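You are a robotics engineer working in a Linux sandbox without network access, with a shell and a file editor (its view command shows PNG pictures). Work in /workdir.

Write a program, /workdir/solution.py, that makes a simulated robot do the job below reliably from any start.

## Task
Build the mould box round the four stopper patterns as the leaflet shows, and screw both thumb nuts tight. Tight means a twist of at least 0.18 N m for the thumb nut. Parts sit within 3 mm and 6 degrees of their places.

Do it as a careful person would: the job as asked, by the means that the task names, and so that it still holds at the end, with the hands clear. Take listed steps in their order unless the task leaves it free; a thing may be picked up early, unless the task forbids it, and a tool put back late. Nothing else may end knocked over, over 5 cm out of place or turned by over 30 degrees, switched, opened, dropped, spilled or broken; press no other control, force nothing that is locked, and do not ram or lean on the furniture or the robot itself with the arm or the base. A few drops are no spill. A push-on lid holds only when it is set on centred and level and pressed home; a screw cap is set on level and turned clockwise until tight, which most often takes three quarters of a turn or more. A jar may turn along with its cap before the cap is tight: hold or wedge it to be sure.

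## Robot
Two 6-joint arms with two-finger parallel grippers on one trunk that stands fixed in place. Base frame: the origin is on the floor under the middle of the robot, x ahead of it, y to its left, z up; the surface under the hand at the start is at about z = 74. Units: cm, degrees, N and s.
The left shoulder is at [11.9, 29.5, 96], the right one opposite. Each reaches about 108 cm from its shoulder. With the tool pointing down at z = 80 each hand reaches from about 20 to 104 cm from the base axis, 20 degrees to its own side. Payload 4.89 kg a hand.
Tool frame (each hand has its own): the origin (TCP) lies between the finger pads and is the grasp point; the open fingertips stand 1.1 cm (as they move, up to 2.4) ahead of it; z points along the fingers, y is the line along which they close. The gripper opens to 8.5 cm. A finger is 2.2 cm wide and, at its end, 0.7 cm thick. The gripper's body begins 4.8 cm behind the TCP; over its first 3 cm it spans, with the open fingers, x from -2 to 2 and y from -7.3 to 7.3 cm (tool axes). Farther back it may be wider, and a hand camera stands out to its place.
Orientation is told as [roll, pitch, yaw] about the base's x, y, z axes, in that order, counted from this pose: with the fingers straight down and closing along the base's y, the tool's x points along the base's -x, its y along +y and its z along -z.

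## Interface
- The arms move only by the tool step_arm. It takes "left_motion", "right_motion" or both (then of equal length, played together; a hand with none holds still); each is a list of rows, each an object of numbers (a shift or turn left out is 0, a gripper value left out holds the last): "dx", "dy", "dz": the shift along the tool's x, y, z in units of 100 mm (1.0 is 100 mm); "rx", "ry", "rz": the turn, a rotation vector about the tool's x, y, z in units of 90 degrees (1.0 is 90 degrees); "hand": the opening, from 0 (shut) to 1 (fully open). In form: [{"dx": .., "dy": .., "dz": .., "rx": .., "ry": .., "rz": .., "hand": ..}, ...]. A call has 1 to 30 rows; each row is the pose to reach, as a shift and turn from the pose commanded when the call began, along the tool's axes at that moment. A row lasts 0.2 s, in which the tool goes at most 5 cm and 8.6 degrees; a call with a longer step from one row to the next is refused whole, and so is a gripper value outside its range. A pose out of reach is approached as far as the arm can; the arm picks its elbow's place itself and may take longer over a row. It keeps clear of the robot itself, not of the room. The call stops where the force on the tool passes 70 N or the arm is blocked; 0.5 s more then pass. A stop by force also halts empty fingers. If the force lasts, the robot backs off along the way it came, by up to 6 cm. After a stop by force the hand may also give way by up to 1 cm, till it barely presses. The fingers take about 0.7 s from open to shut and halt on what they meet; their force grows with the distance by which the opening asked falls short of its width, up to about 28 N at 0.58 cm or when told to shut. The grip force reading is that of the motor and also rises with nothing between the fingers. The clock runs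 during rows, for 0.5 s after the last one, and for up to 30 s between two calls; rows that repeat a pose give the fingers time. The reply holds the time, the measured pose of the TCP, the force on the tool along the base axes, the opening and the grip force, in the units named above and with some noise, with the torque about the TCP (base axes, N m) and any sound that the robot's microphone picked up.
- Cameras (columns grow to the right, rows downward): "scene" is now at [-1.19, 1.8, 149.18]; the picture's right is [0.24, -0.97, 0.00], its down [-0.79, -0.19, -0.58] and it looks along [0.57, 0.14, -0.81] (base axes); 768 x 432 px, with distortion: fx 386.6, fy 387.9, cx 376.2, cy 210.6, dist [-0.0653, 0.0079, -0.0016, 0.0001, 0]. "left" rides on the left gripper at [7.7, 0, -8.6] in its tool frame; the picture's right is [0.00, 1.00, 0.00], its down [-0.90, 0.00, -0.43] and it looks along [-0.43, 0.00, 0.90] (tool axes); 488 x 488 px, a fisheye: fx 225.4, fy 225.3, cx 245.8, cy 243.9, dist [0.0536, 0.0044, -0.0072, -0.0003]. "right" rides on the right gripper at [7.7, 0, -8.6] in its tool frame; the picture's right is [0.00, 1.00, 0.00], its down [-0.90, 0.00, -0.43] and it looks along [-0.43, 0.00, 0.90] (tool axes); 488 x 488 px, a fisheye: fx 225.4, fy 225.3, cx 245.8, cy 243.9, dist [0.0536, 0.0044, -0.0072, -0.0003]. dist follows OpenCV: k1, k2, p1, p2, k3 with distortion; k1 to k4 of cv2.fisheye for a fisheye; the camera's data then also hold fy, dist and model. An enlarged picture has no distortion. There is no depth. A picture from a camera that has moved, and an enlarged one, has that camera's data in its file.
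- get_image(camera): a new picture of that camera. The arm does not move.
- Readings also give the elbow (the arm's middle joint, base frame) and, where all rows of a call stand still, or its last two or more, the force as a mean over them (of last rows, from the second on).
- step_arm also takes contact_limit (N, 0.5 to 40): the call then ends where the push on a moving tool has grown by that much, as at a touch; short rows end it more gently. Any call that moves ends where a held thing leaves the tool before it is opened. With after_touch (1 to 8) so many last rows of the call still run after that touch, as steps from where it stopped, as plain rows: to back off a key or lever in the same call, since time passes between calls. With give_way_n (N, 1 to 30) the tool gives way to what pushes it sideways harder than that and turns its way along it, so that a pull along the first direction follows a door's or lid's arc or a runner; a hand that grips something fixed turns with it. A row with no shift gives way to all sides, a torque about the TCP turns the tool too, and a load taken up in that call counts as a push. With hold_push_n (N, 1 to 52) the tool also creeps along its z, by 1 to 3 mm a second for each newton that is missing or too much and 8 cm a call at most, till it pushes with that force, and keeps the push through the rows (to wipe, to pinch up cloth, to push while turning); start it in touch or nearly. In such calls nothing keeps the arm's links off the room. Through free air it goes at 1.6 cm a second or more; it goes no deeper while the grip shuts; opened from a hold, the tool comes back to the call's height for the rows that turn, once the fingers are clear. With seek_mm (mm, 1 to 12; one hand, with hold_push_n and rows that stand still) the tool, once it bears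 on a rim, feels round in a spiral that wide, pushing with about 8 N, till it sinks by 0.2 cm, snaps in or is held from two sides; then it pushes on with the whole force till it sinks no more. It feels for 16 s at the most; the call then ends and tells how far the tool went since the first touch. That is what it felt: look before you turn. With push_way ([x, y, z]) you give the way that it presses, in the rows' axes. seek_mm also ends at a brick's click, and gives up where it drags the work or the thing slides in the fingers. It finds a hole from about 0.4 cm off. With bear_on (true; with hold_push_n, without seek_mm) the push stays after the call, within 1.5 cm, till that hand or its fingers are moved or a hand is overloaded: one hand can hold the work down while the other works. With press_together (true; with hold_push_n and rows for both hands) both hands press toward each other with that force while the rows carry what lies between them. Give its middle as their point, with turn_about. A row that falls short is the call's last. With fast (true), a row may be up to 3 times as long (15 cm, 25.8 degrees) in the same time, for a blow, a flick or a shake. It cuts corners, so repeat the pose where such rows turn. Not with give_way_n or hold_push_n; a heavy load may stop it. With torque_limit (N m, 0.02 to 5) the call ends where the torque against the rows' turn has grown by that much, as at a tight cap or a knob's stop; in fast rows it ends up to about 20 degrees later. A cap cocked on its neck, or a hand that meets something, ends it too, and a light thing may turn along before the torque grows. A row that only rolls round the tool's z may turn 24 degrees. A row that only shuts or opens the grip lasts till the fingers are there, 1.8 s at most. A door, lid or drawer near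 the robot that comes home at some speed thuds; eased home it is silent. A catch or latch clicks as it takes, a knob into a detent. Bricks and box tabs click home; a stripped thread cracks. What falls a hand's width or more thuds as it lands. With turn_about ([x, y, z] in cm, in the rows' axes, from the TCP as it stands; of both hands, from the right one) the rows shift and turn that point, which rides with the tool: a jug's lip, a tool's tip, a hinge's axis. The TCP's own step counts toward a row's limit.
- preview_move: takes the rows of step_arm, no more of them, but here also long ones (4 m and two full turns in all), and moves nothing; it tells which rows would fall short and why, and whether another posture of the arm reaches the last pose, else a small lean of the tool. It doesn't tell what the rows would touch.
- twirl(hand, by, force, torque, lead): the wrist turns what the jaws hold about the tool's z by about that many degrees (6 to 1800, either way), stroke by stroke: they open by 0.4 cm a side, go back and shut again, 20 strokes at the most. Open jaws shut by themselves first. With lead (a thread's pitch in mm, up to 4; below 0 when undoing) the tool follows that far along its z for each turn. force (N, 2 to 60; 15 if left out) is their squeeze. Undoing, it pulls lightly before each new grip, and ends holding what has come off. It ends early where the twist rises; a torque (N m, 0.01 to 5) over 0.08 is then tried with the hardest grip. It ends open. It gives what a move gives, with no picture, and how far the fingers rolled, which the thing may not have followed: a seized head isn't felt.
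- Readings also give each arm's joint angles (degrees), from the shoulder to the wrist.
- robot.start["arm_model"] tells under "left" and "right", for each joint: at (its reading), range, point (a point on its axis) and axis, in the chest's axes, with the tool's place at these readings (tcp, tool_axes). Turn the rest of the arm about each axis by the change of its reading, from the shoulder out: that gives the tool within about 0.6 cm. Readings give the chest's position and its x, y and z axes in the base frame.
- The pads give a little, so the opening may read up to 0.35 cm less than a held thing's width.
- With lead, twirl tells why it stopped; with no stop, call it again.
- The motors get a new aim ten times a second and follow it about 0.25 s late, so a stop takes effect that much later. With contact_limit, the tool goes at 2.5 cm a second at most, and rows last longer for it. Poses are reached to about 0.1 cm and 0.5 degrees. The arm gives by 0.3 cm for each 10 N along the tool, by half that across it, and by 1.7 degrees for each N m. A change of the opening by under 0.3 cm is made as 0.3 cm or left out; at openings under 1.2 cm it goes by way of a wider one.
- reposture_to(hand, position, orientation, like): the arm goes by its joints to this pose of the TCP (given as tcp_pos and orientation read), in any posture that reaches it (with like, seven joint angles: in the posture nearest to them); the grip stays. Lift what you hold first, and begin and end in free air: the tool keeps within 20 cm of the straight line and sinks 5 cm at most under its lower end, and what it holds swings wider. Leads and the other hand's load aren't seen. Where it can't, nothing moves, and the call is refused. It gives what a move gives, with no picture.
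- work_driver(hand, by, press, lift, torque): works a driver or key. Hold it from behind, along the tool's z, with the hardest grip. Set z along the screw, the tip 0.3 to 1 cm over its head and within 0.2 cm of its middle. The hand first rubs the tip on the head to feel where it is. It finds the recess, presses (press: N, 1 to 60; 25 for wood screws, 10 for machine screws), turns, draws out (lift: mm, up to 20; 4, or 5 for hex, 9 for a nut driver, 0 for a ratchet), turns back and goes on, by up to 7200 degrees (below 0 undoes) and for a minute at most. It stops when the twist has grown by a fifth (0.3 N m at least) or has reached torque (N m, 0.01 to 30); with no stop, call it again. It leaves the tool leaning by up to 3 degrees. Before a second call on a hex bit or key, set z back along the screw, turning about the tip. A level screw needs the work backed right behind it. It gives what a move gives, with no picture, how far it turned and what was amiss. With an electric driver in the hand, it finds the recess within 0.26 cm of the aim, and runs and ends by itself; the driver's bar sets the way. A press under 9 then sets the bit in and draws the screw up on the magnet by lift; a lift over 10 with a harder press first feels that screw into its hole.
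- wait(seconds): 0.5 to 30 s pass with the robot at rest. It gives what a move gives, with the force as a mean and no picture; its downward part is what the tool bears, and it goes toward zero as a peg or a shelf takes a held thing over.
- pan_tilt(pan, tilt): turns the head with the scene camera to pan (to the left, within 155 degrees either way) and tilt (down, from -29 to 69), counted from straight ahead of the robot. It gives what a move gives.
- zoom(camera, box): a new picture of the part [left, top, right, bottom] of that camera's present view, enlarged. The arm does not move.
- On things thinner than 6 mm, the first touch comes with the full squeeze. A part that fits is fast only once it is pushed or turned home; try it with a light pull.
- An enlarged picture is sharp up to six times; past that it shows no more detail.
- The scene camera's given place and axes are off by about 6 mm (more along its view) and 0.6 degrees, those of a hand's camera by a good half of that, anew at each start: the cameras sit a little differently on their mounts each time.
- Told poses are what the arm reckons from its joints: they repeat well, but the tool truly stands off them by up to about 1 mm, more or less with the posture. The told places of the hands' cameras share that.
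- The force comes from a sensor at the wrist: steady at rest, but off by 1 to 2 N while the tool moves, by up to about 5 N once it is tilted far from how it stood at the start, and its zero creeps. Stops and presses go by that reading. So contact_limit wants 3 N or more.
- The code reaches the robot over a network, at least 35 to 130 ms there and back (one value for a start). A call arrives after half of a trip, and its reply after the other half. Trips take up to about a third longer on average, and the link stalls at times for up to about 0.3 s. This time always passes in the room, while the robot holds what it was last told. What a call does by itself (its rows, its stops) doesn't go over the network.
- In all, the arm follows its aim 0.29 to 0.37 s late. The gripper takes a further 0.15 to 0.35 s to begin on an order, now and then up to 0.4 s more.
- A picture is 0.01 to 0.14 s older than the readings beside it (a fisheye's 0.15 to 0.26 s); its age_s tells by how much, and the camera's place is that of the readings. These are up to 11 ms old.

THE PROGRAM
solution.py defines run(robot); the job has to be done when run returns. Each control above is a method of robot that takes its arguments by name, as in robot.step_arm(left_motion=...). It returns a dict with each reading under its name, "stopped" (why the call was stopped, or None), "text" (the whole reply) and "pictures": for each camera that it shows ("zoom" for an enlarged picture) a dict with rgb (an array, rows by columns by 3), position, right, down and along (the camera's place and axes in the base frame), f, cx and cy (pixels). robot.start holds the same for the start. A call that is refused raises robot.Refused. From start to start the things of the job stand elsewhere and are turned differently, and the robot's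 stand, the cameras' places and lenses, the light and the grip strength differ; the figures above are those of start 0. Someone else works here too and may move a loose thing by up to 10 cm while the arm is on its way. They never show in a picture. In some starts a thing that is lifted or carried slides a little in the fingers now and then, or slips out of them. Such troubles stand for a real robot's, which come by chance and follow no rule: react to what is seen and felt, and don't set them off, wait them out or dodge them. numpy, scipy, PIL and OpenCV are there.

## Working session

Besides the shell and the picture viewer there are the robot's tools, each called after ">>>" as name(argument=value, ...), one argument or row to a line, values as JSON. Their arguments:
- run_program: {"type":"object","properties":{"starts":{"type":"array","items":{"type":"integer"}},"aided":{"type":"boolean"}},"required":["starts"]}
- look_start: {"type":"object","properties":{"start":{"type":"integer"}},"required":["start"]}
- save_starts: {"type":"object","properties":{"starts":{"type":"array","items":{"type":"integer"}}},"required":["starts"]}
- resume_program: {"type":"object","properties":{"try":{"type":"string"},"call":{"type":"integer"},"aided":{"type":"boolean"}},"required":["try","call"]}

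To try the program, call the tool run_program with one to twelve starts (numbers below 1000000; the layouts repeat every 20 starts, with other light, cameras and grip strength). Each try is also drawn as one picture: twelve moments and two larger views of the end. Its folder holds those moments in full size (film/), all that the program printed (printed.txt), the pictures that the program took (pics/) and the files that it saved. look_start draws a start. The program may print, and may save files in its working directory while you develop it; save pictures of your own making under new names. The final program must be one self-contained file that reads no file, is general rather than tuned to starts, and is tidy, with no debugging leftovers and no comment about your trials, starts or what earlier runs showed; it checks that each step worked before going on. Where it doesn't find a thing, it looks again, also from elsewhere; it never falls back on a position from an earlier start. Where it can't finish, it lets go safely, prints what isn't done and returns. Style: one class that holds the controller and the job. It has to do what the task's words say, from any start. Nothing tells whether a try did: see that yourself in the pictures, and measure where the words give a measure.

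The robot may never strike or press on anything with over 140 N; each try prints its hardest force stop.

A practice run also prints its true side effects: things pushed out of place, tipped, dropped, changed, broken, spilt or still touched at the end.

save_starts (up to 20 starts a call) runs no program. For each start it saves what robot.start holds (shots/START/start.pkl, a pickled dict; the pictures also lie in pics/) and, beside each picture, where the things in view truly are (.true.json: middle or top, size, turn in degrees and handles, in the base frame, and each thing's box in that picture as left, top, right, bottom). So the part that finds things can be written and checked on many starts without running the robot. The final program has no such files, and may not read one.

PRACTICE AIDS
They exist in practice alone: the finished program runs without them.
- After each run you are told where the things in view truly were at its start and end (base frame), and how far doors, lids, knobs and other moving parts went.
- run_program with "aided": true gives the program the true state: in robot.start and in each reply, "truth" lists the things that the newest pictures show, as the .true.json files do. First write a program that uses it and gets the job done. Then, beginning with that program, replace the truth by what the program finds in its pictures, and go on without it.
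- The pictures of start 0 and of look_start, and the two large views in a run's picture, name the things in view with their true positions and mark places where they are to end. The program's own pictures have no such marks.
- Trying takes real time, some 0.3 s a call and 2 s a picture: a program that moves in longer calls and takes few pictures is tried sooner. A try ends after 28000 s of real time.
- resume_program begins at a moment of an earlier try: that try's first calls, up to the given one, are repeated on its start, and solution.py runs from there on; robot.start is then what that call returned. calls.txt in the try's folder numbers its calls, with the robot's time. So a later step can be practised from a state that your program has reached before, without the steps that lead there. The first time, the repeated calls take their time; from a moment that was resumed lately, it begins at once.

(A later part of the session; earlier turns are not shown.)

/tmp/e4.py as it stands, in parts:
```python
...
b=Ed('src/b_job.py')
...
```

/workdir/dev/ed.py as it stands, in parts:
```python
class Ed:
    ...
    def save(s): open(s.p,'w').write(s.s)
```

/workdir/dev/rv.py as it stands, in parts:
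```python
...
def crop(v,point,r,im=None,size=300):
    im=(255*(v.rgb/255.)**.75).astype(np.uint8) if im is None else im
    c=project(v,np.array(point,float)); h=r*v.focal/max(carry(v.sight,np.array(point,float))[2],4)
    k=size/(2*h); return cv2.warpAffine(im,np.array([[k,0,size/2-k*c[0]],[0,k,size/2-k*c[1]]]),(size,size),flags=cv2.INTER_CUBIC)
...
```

View /workdir/runs/036_start9013/film.png

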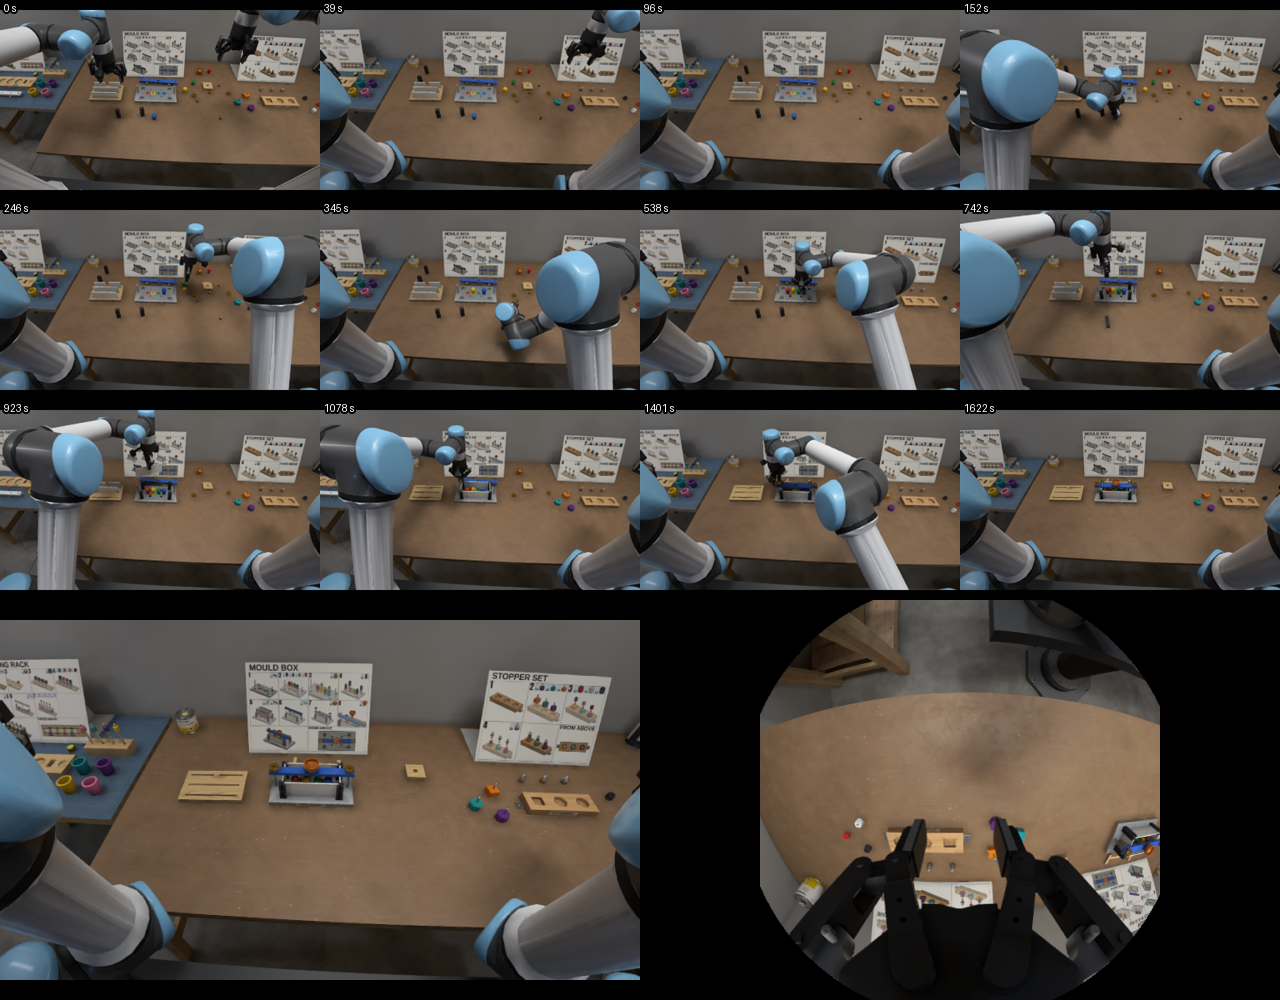

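View /workdir/view/a.png

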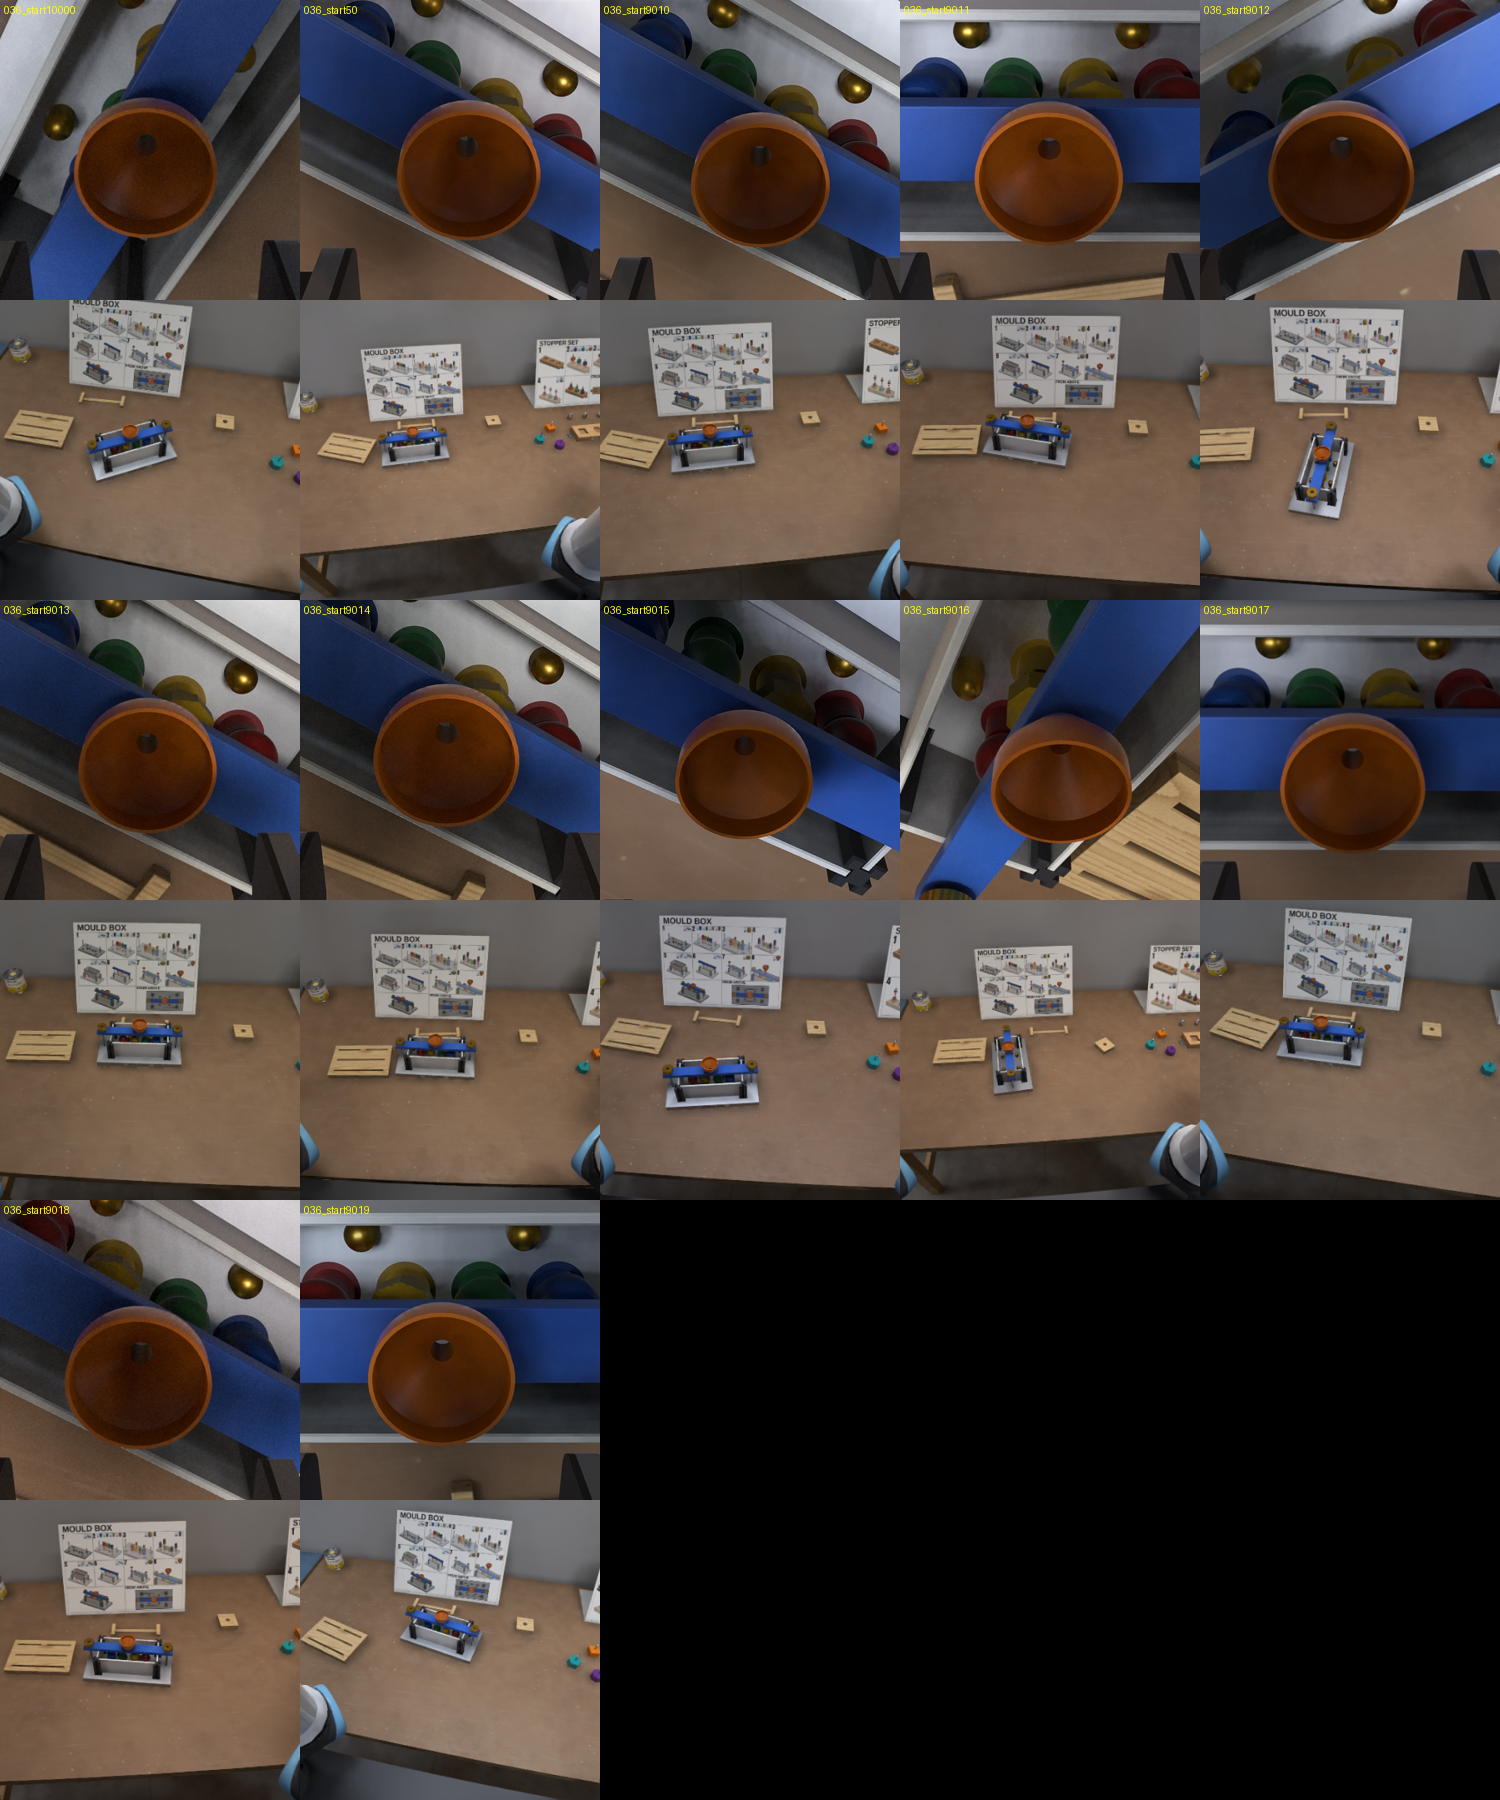

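View /workdir/view/s0.png

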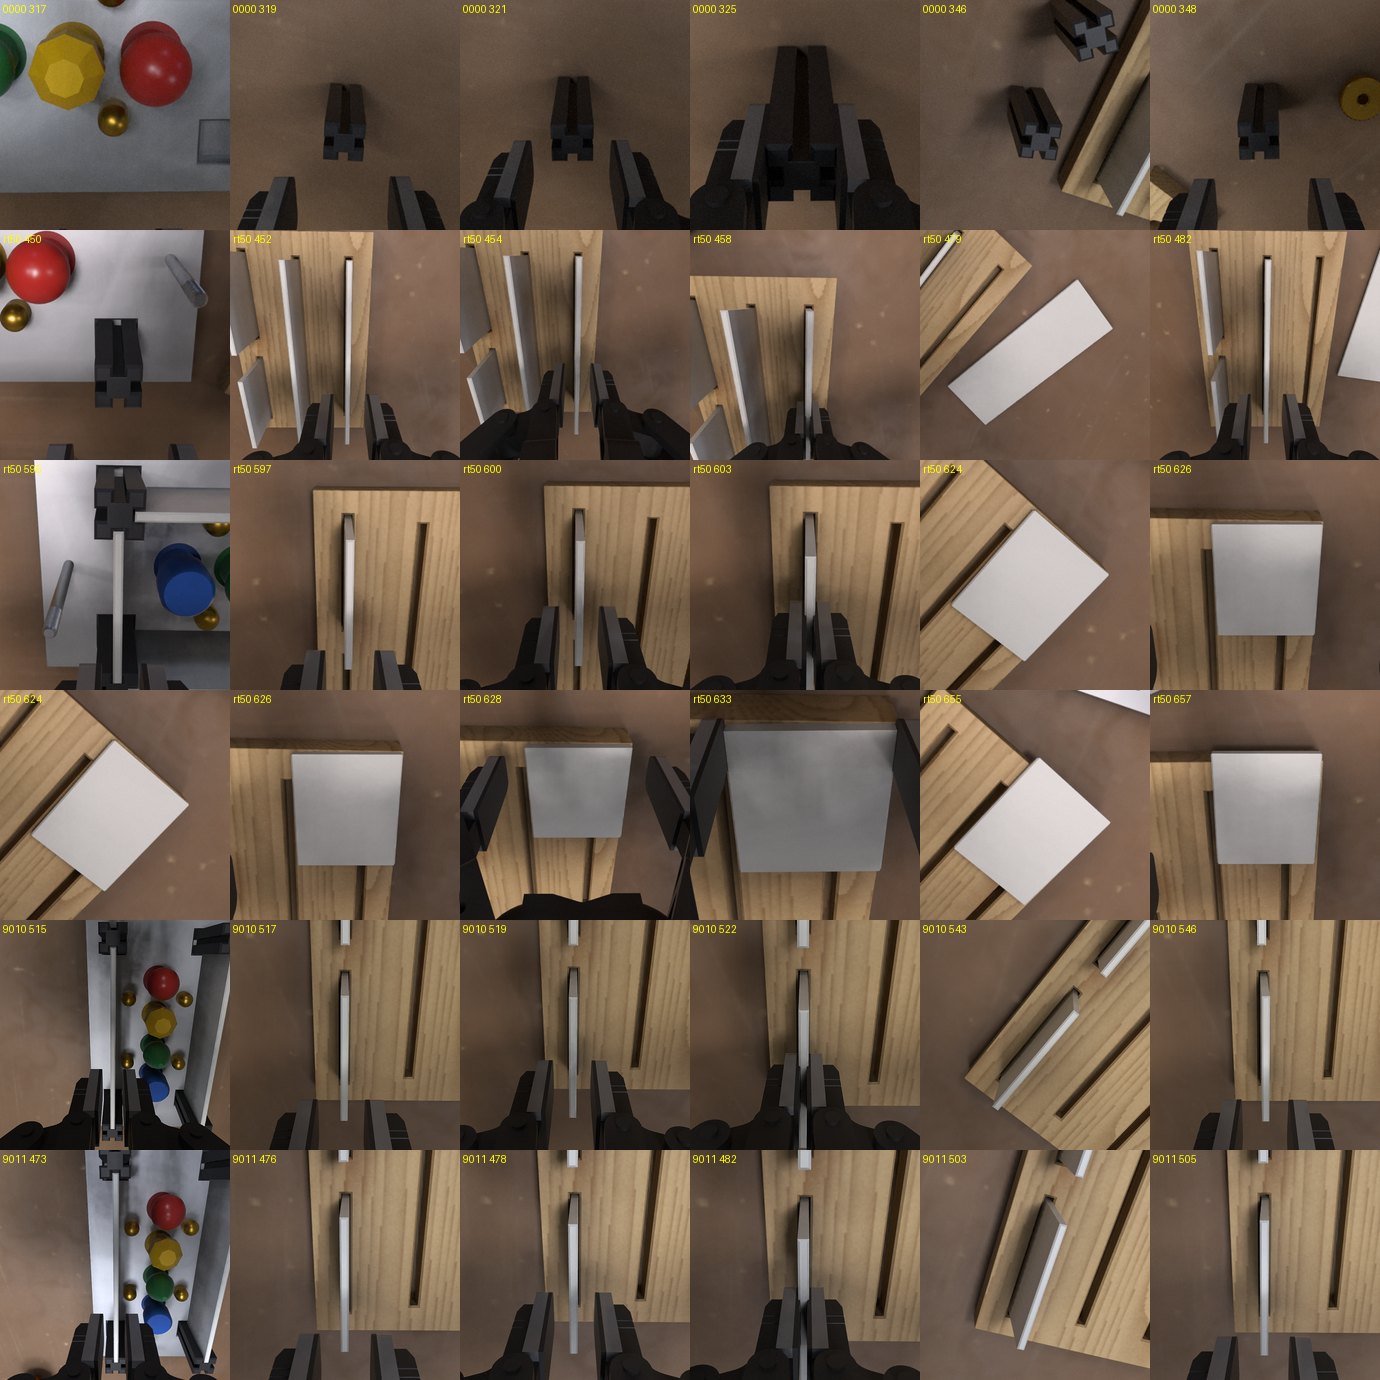

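View /workdir/view/s1.png

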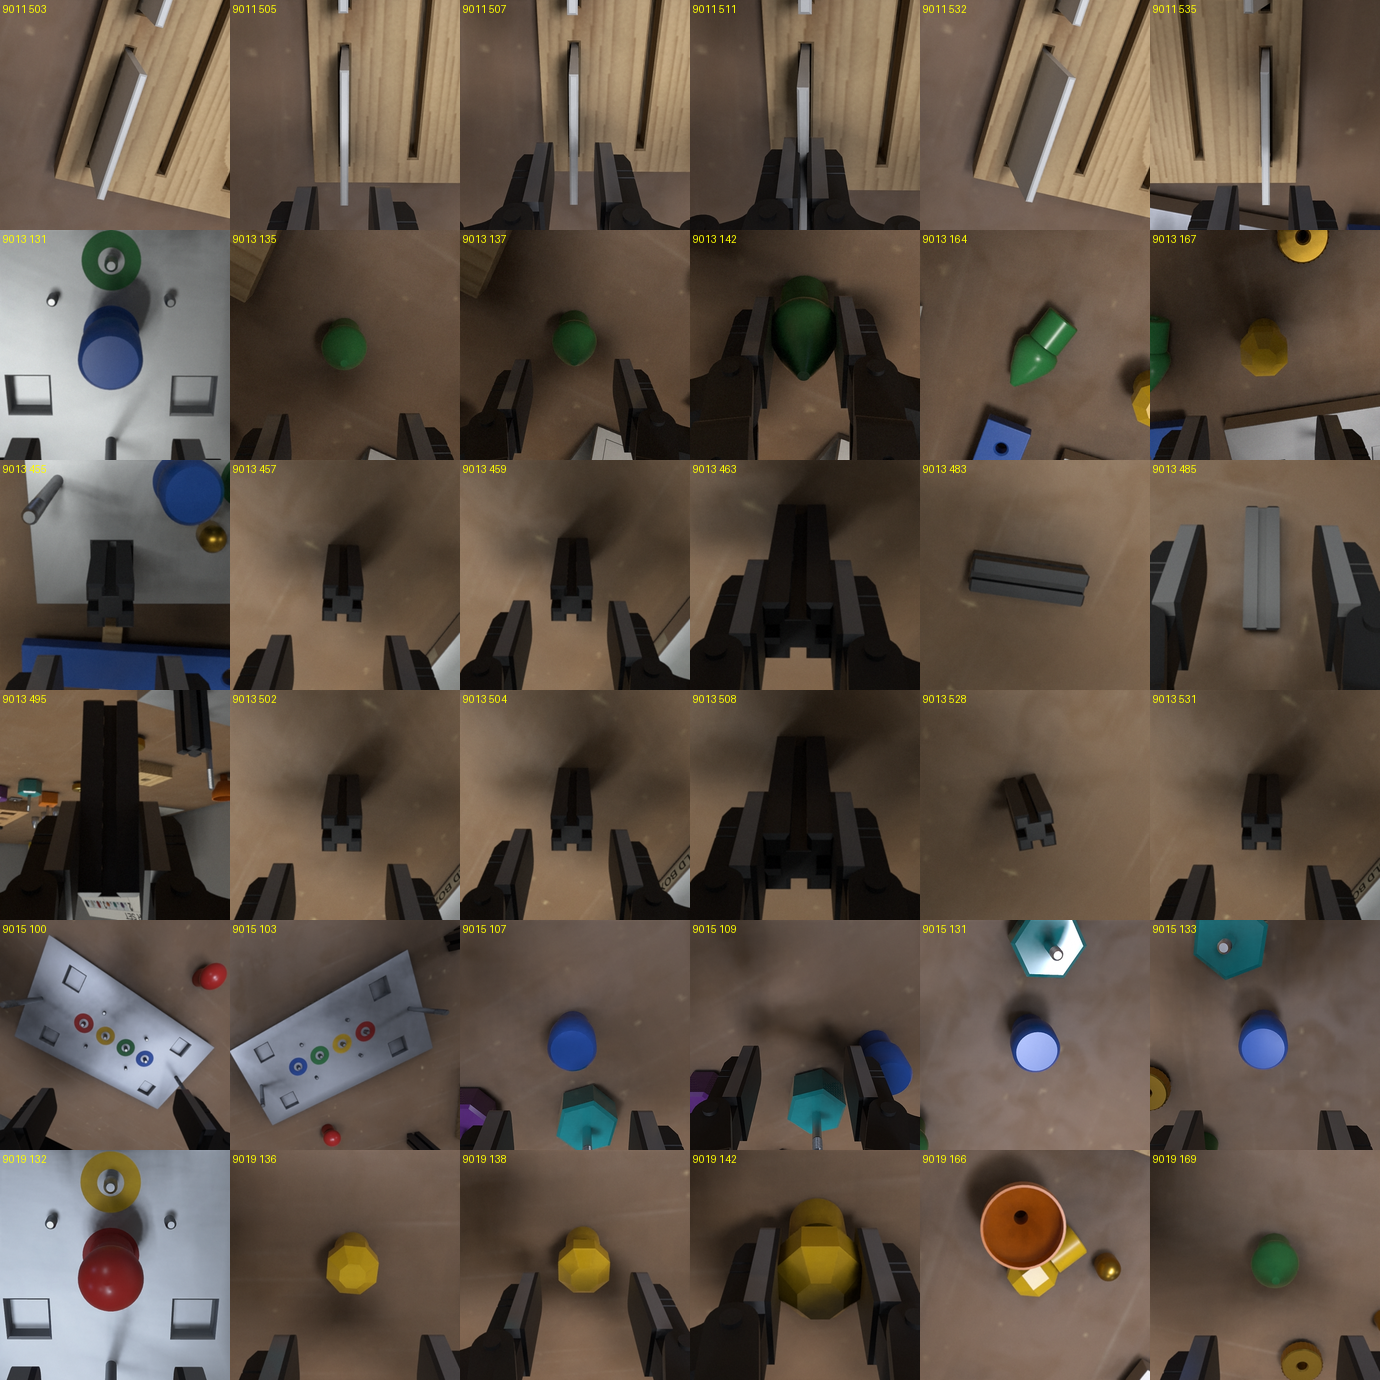

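View /workdir/view/s2.png

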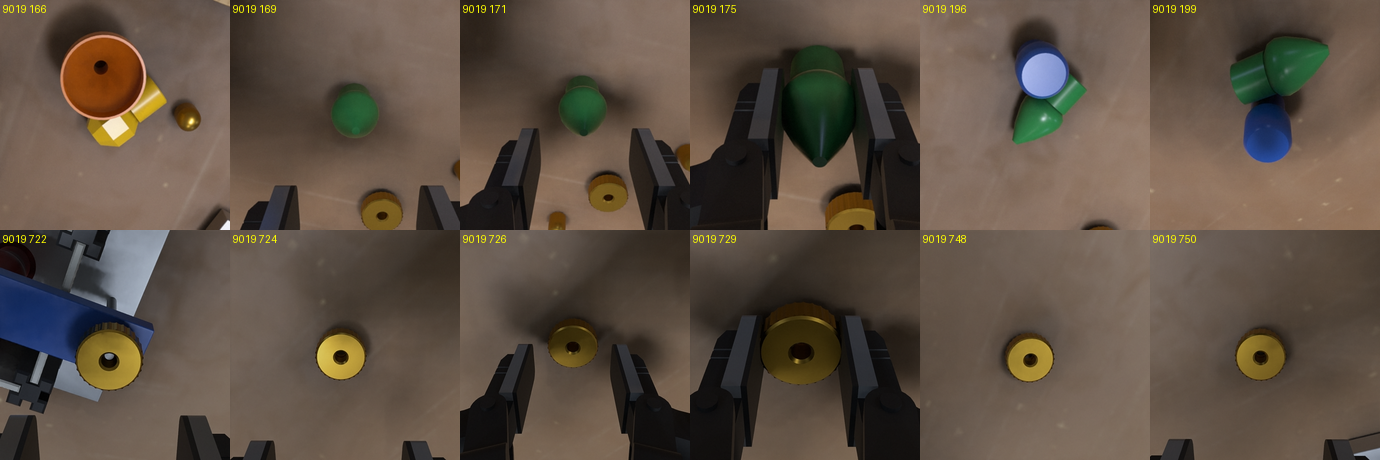

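```bash
cd /workdir; python - <<'EOF'
import glob
from PIL import Image
f=sorted(glob.glob('runs/036_start9016/film/*.png')); print(f)
ims=[Image.open(f[i]).convert('RGB') for i in (2,-1)]
w,h=ims[0].size
W=Image.new('RGB',(1400,420))
for k,a in enumerate(ims): W.paste(a.crop((int(w*.42),int(h*.28),int(w*.42)+200,int(h*.28)+120)).resize((700,420),Image.LANCZOS),(700*k,0))
W.save('view/b.png')
EOF
sed -n 430,440p runs/036_start9011/calls.txt | tr '\n' ';'; echo; sed -n 457,467p runs/036_start9011/calls.txt | tr '\n' ';'; echo; sed -n 469,479p runs/036_start9010/calls.txt | tr '\n' ';'
```

```text
['runs/036_start9016/film/00_0s.png', 'runs/036_start9016/film/01_35s.png', 'runs/036_start9016/film/02_73s.png', 'runs/036_start9016/film/03_151s.png', 'runs/036_start9016/film/04_214s.png', 'runs/036_start9016/film/05_298s.png', 'runs/036_start9016/film/06_417s.png', 'runs/036_start9016/film/07_578s.png', 'runs/036_start9016/film/08_759s.png', 'runs/036_start9016/film/09_992s.png', 'runs/036_start9016/film/10_1229s.png', 'runs/036_start9016/film/11_1386s.png']
430 731.7 s step_arm;431 731.8 s zoom;432 734.5 s step_arm;433 735.8 s step_arm;434 735.9 s zoom;435 737.7 s step_arm;436 738.6 s step_arm;437 744.6 s step_arm;438 747.3 s step_arm;439 747.4 s zoom;440 751.9 s step_arm;
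457 815.3 s step_arm;458 815.4 s zoom;459 818.2 s step_arm;460 819.5 s step_arm;461 819.5 s zoom;462 821.5 s step_arm;463 822.4 s step_arm;464 828.4 s step_arm;465 831.1 s step_arm;466 831.2 s zoom;467 835.7 s step_arm;
469 844.4 s step_arm;470 844.4 s zoom;471 847.2 s step_arm;472 848.5 s step_arm;473 848.6 s zoom;474 850.3 s step_arm;475 851.3 s step_arm;476 857.2 s step_arm;477 859.4 s step_arm;478 859.4 s zoom;479 864.0 s step_arm;
```

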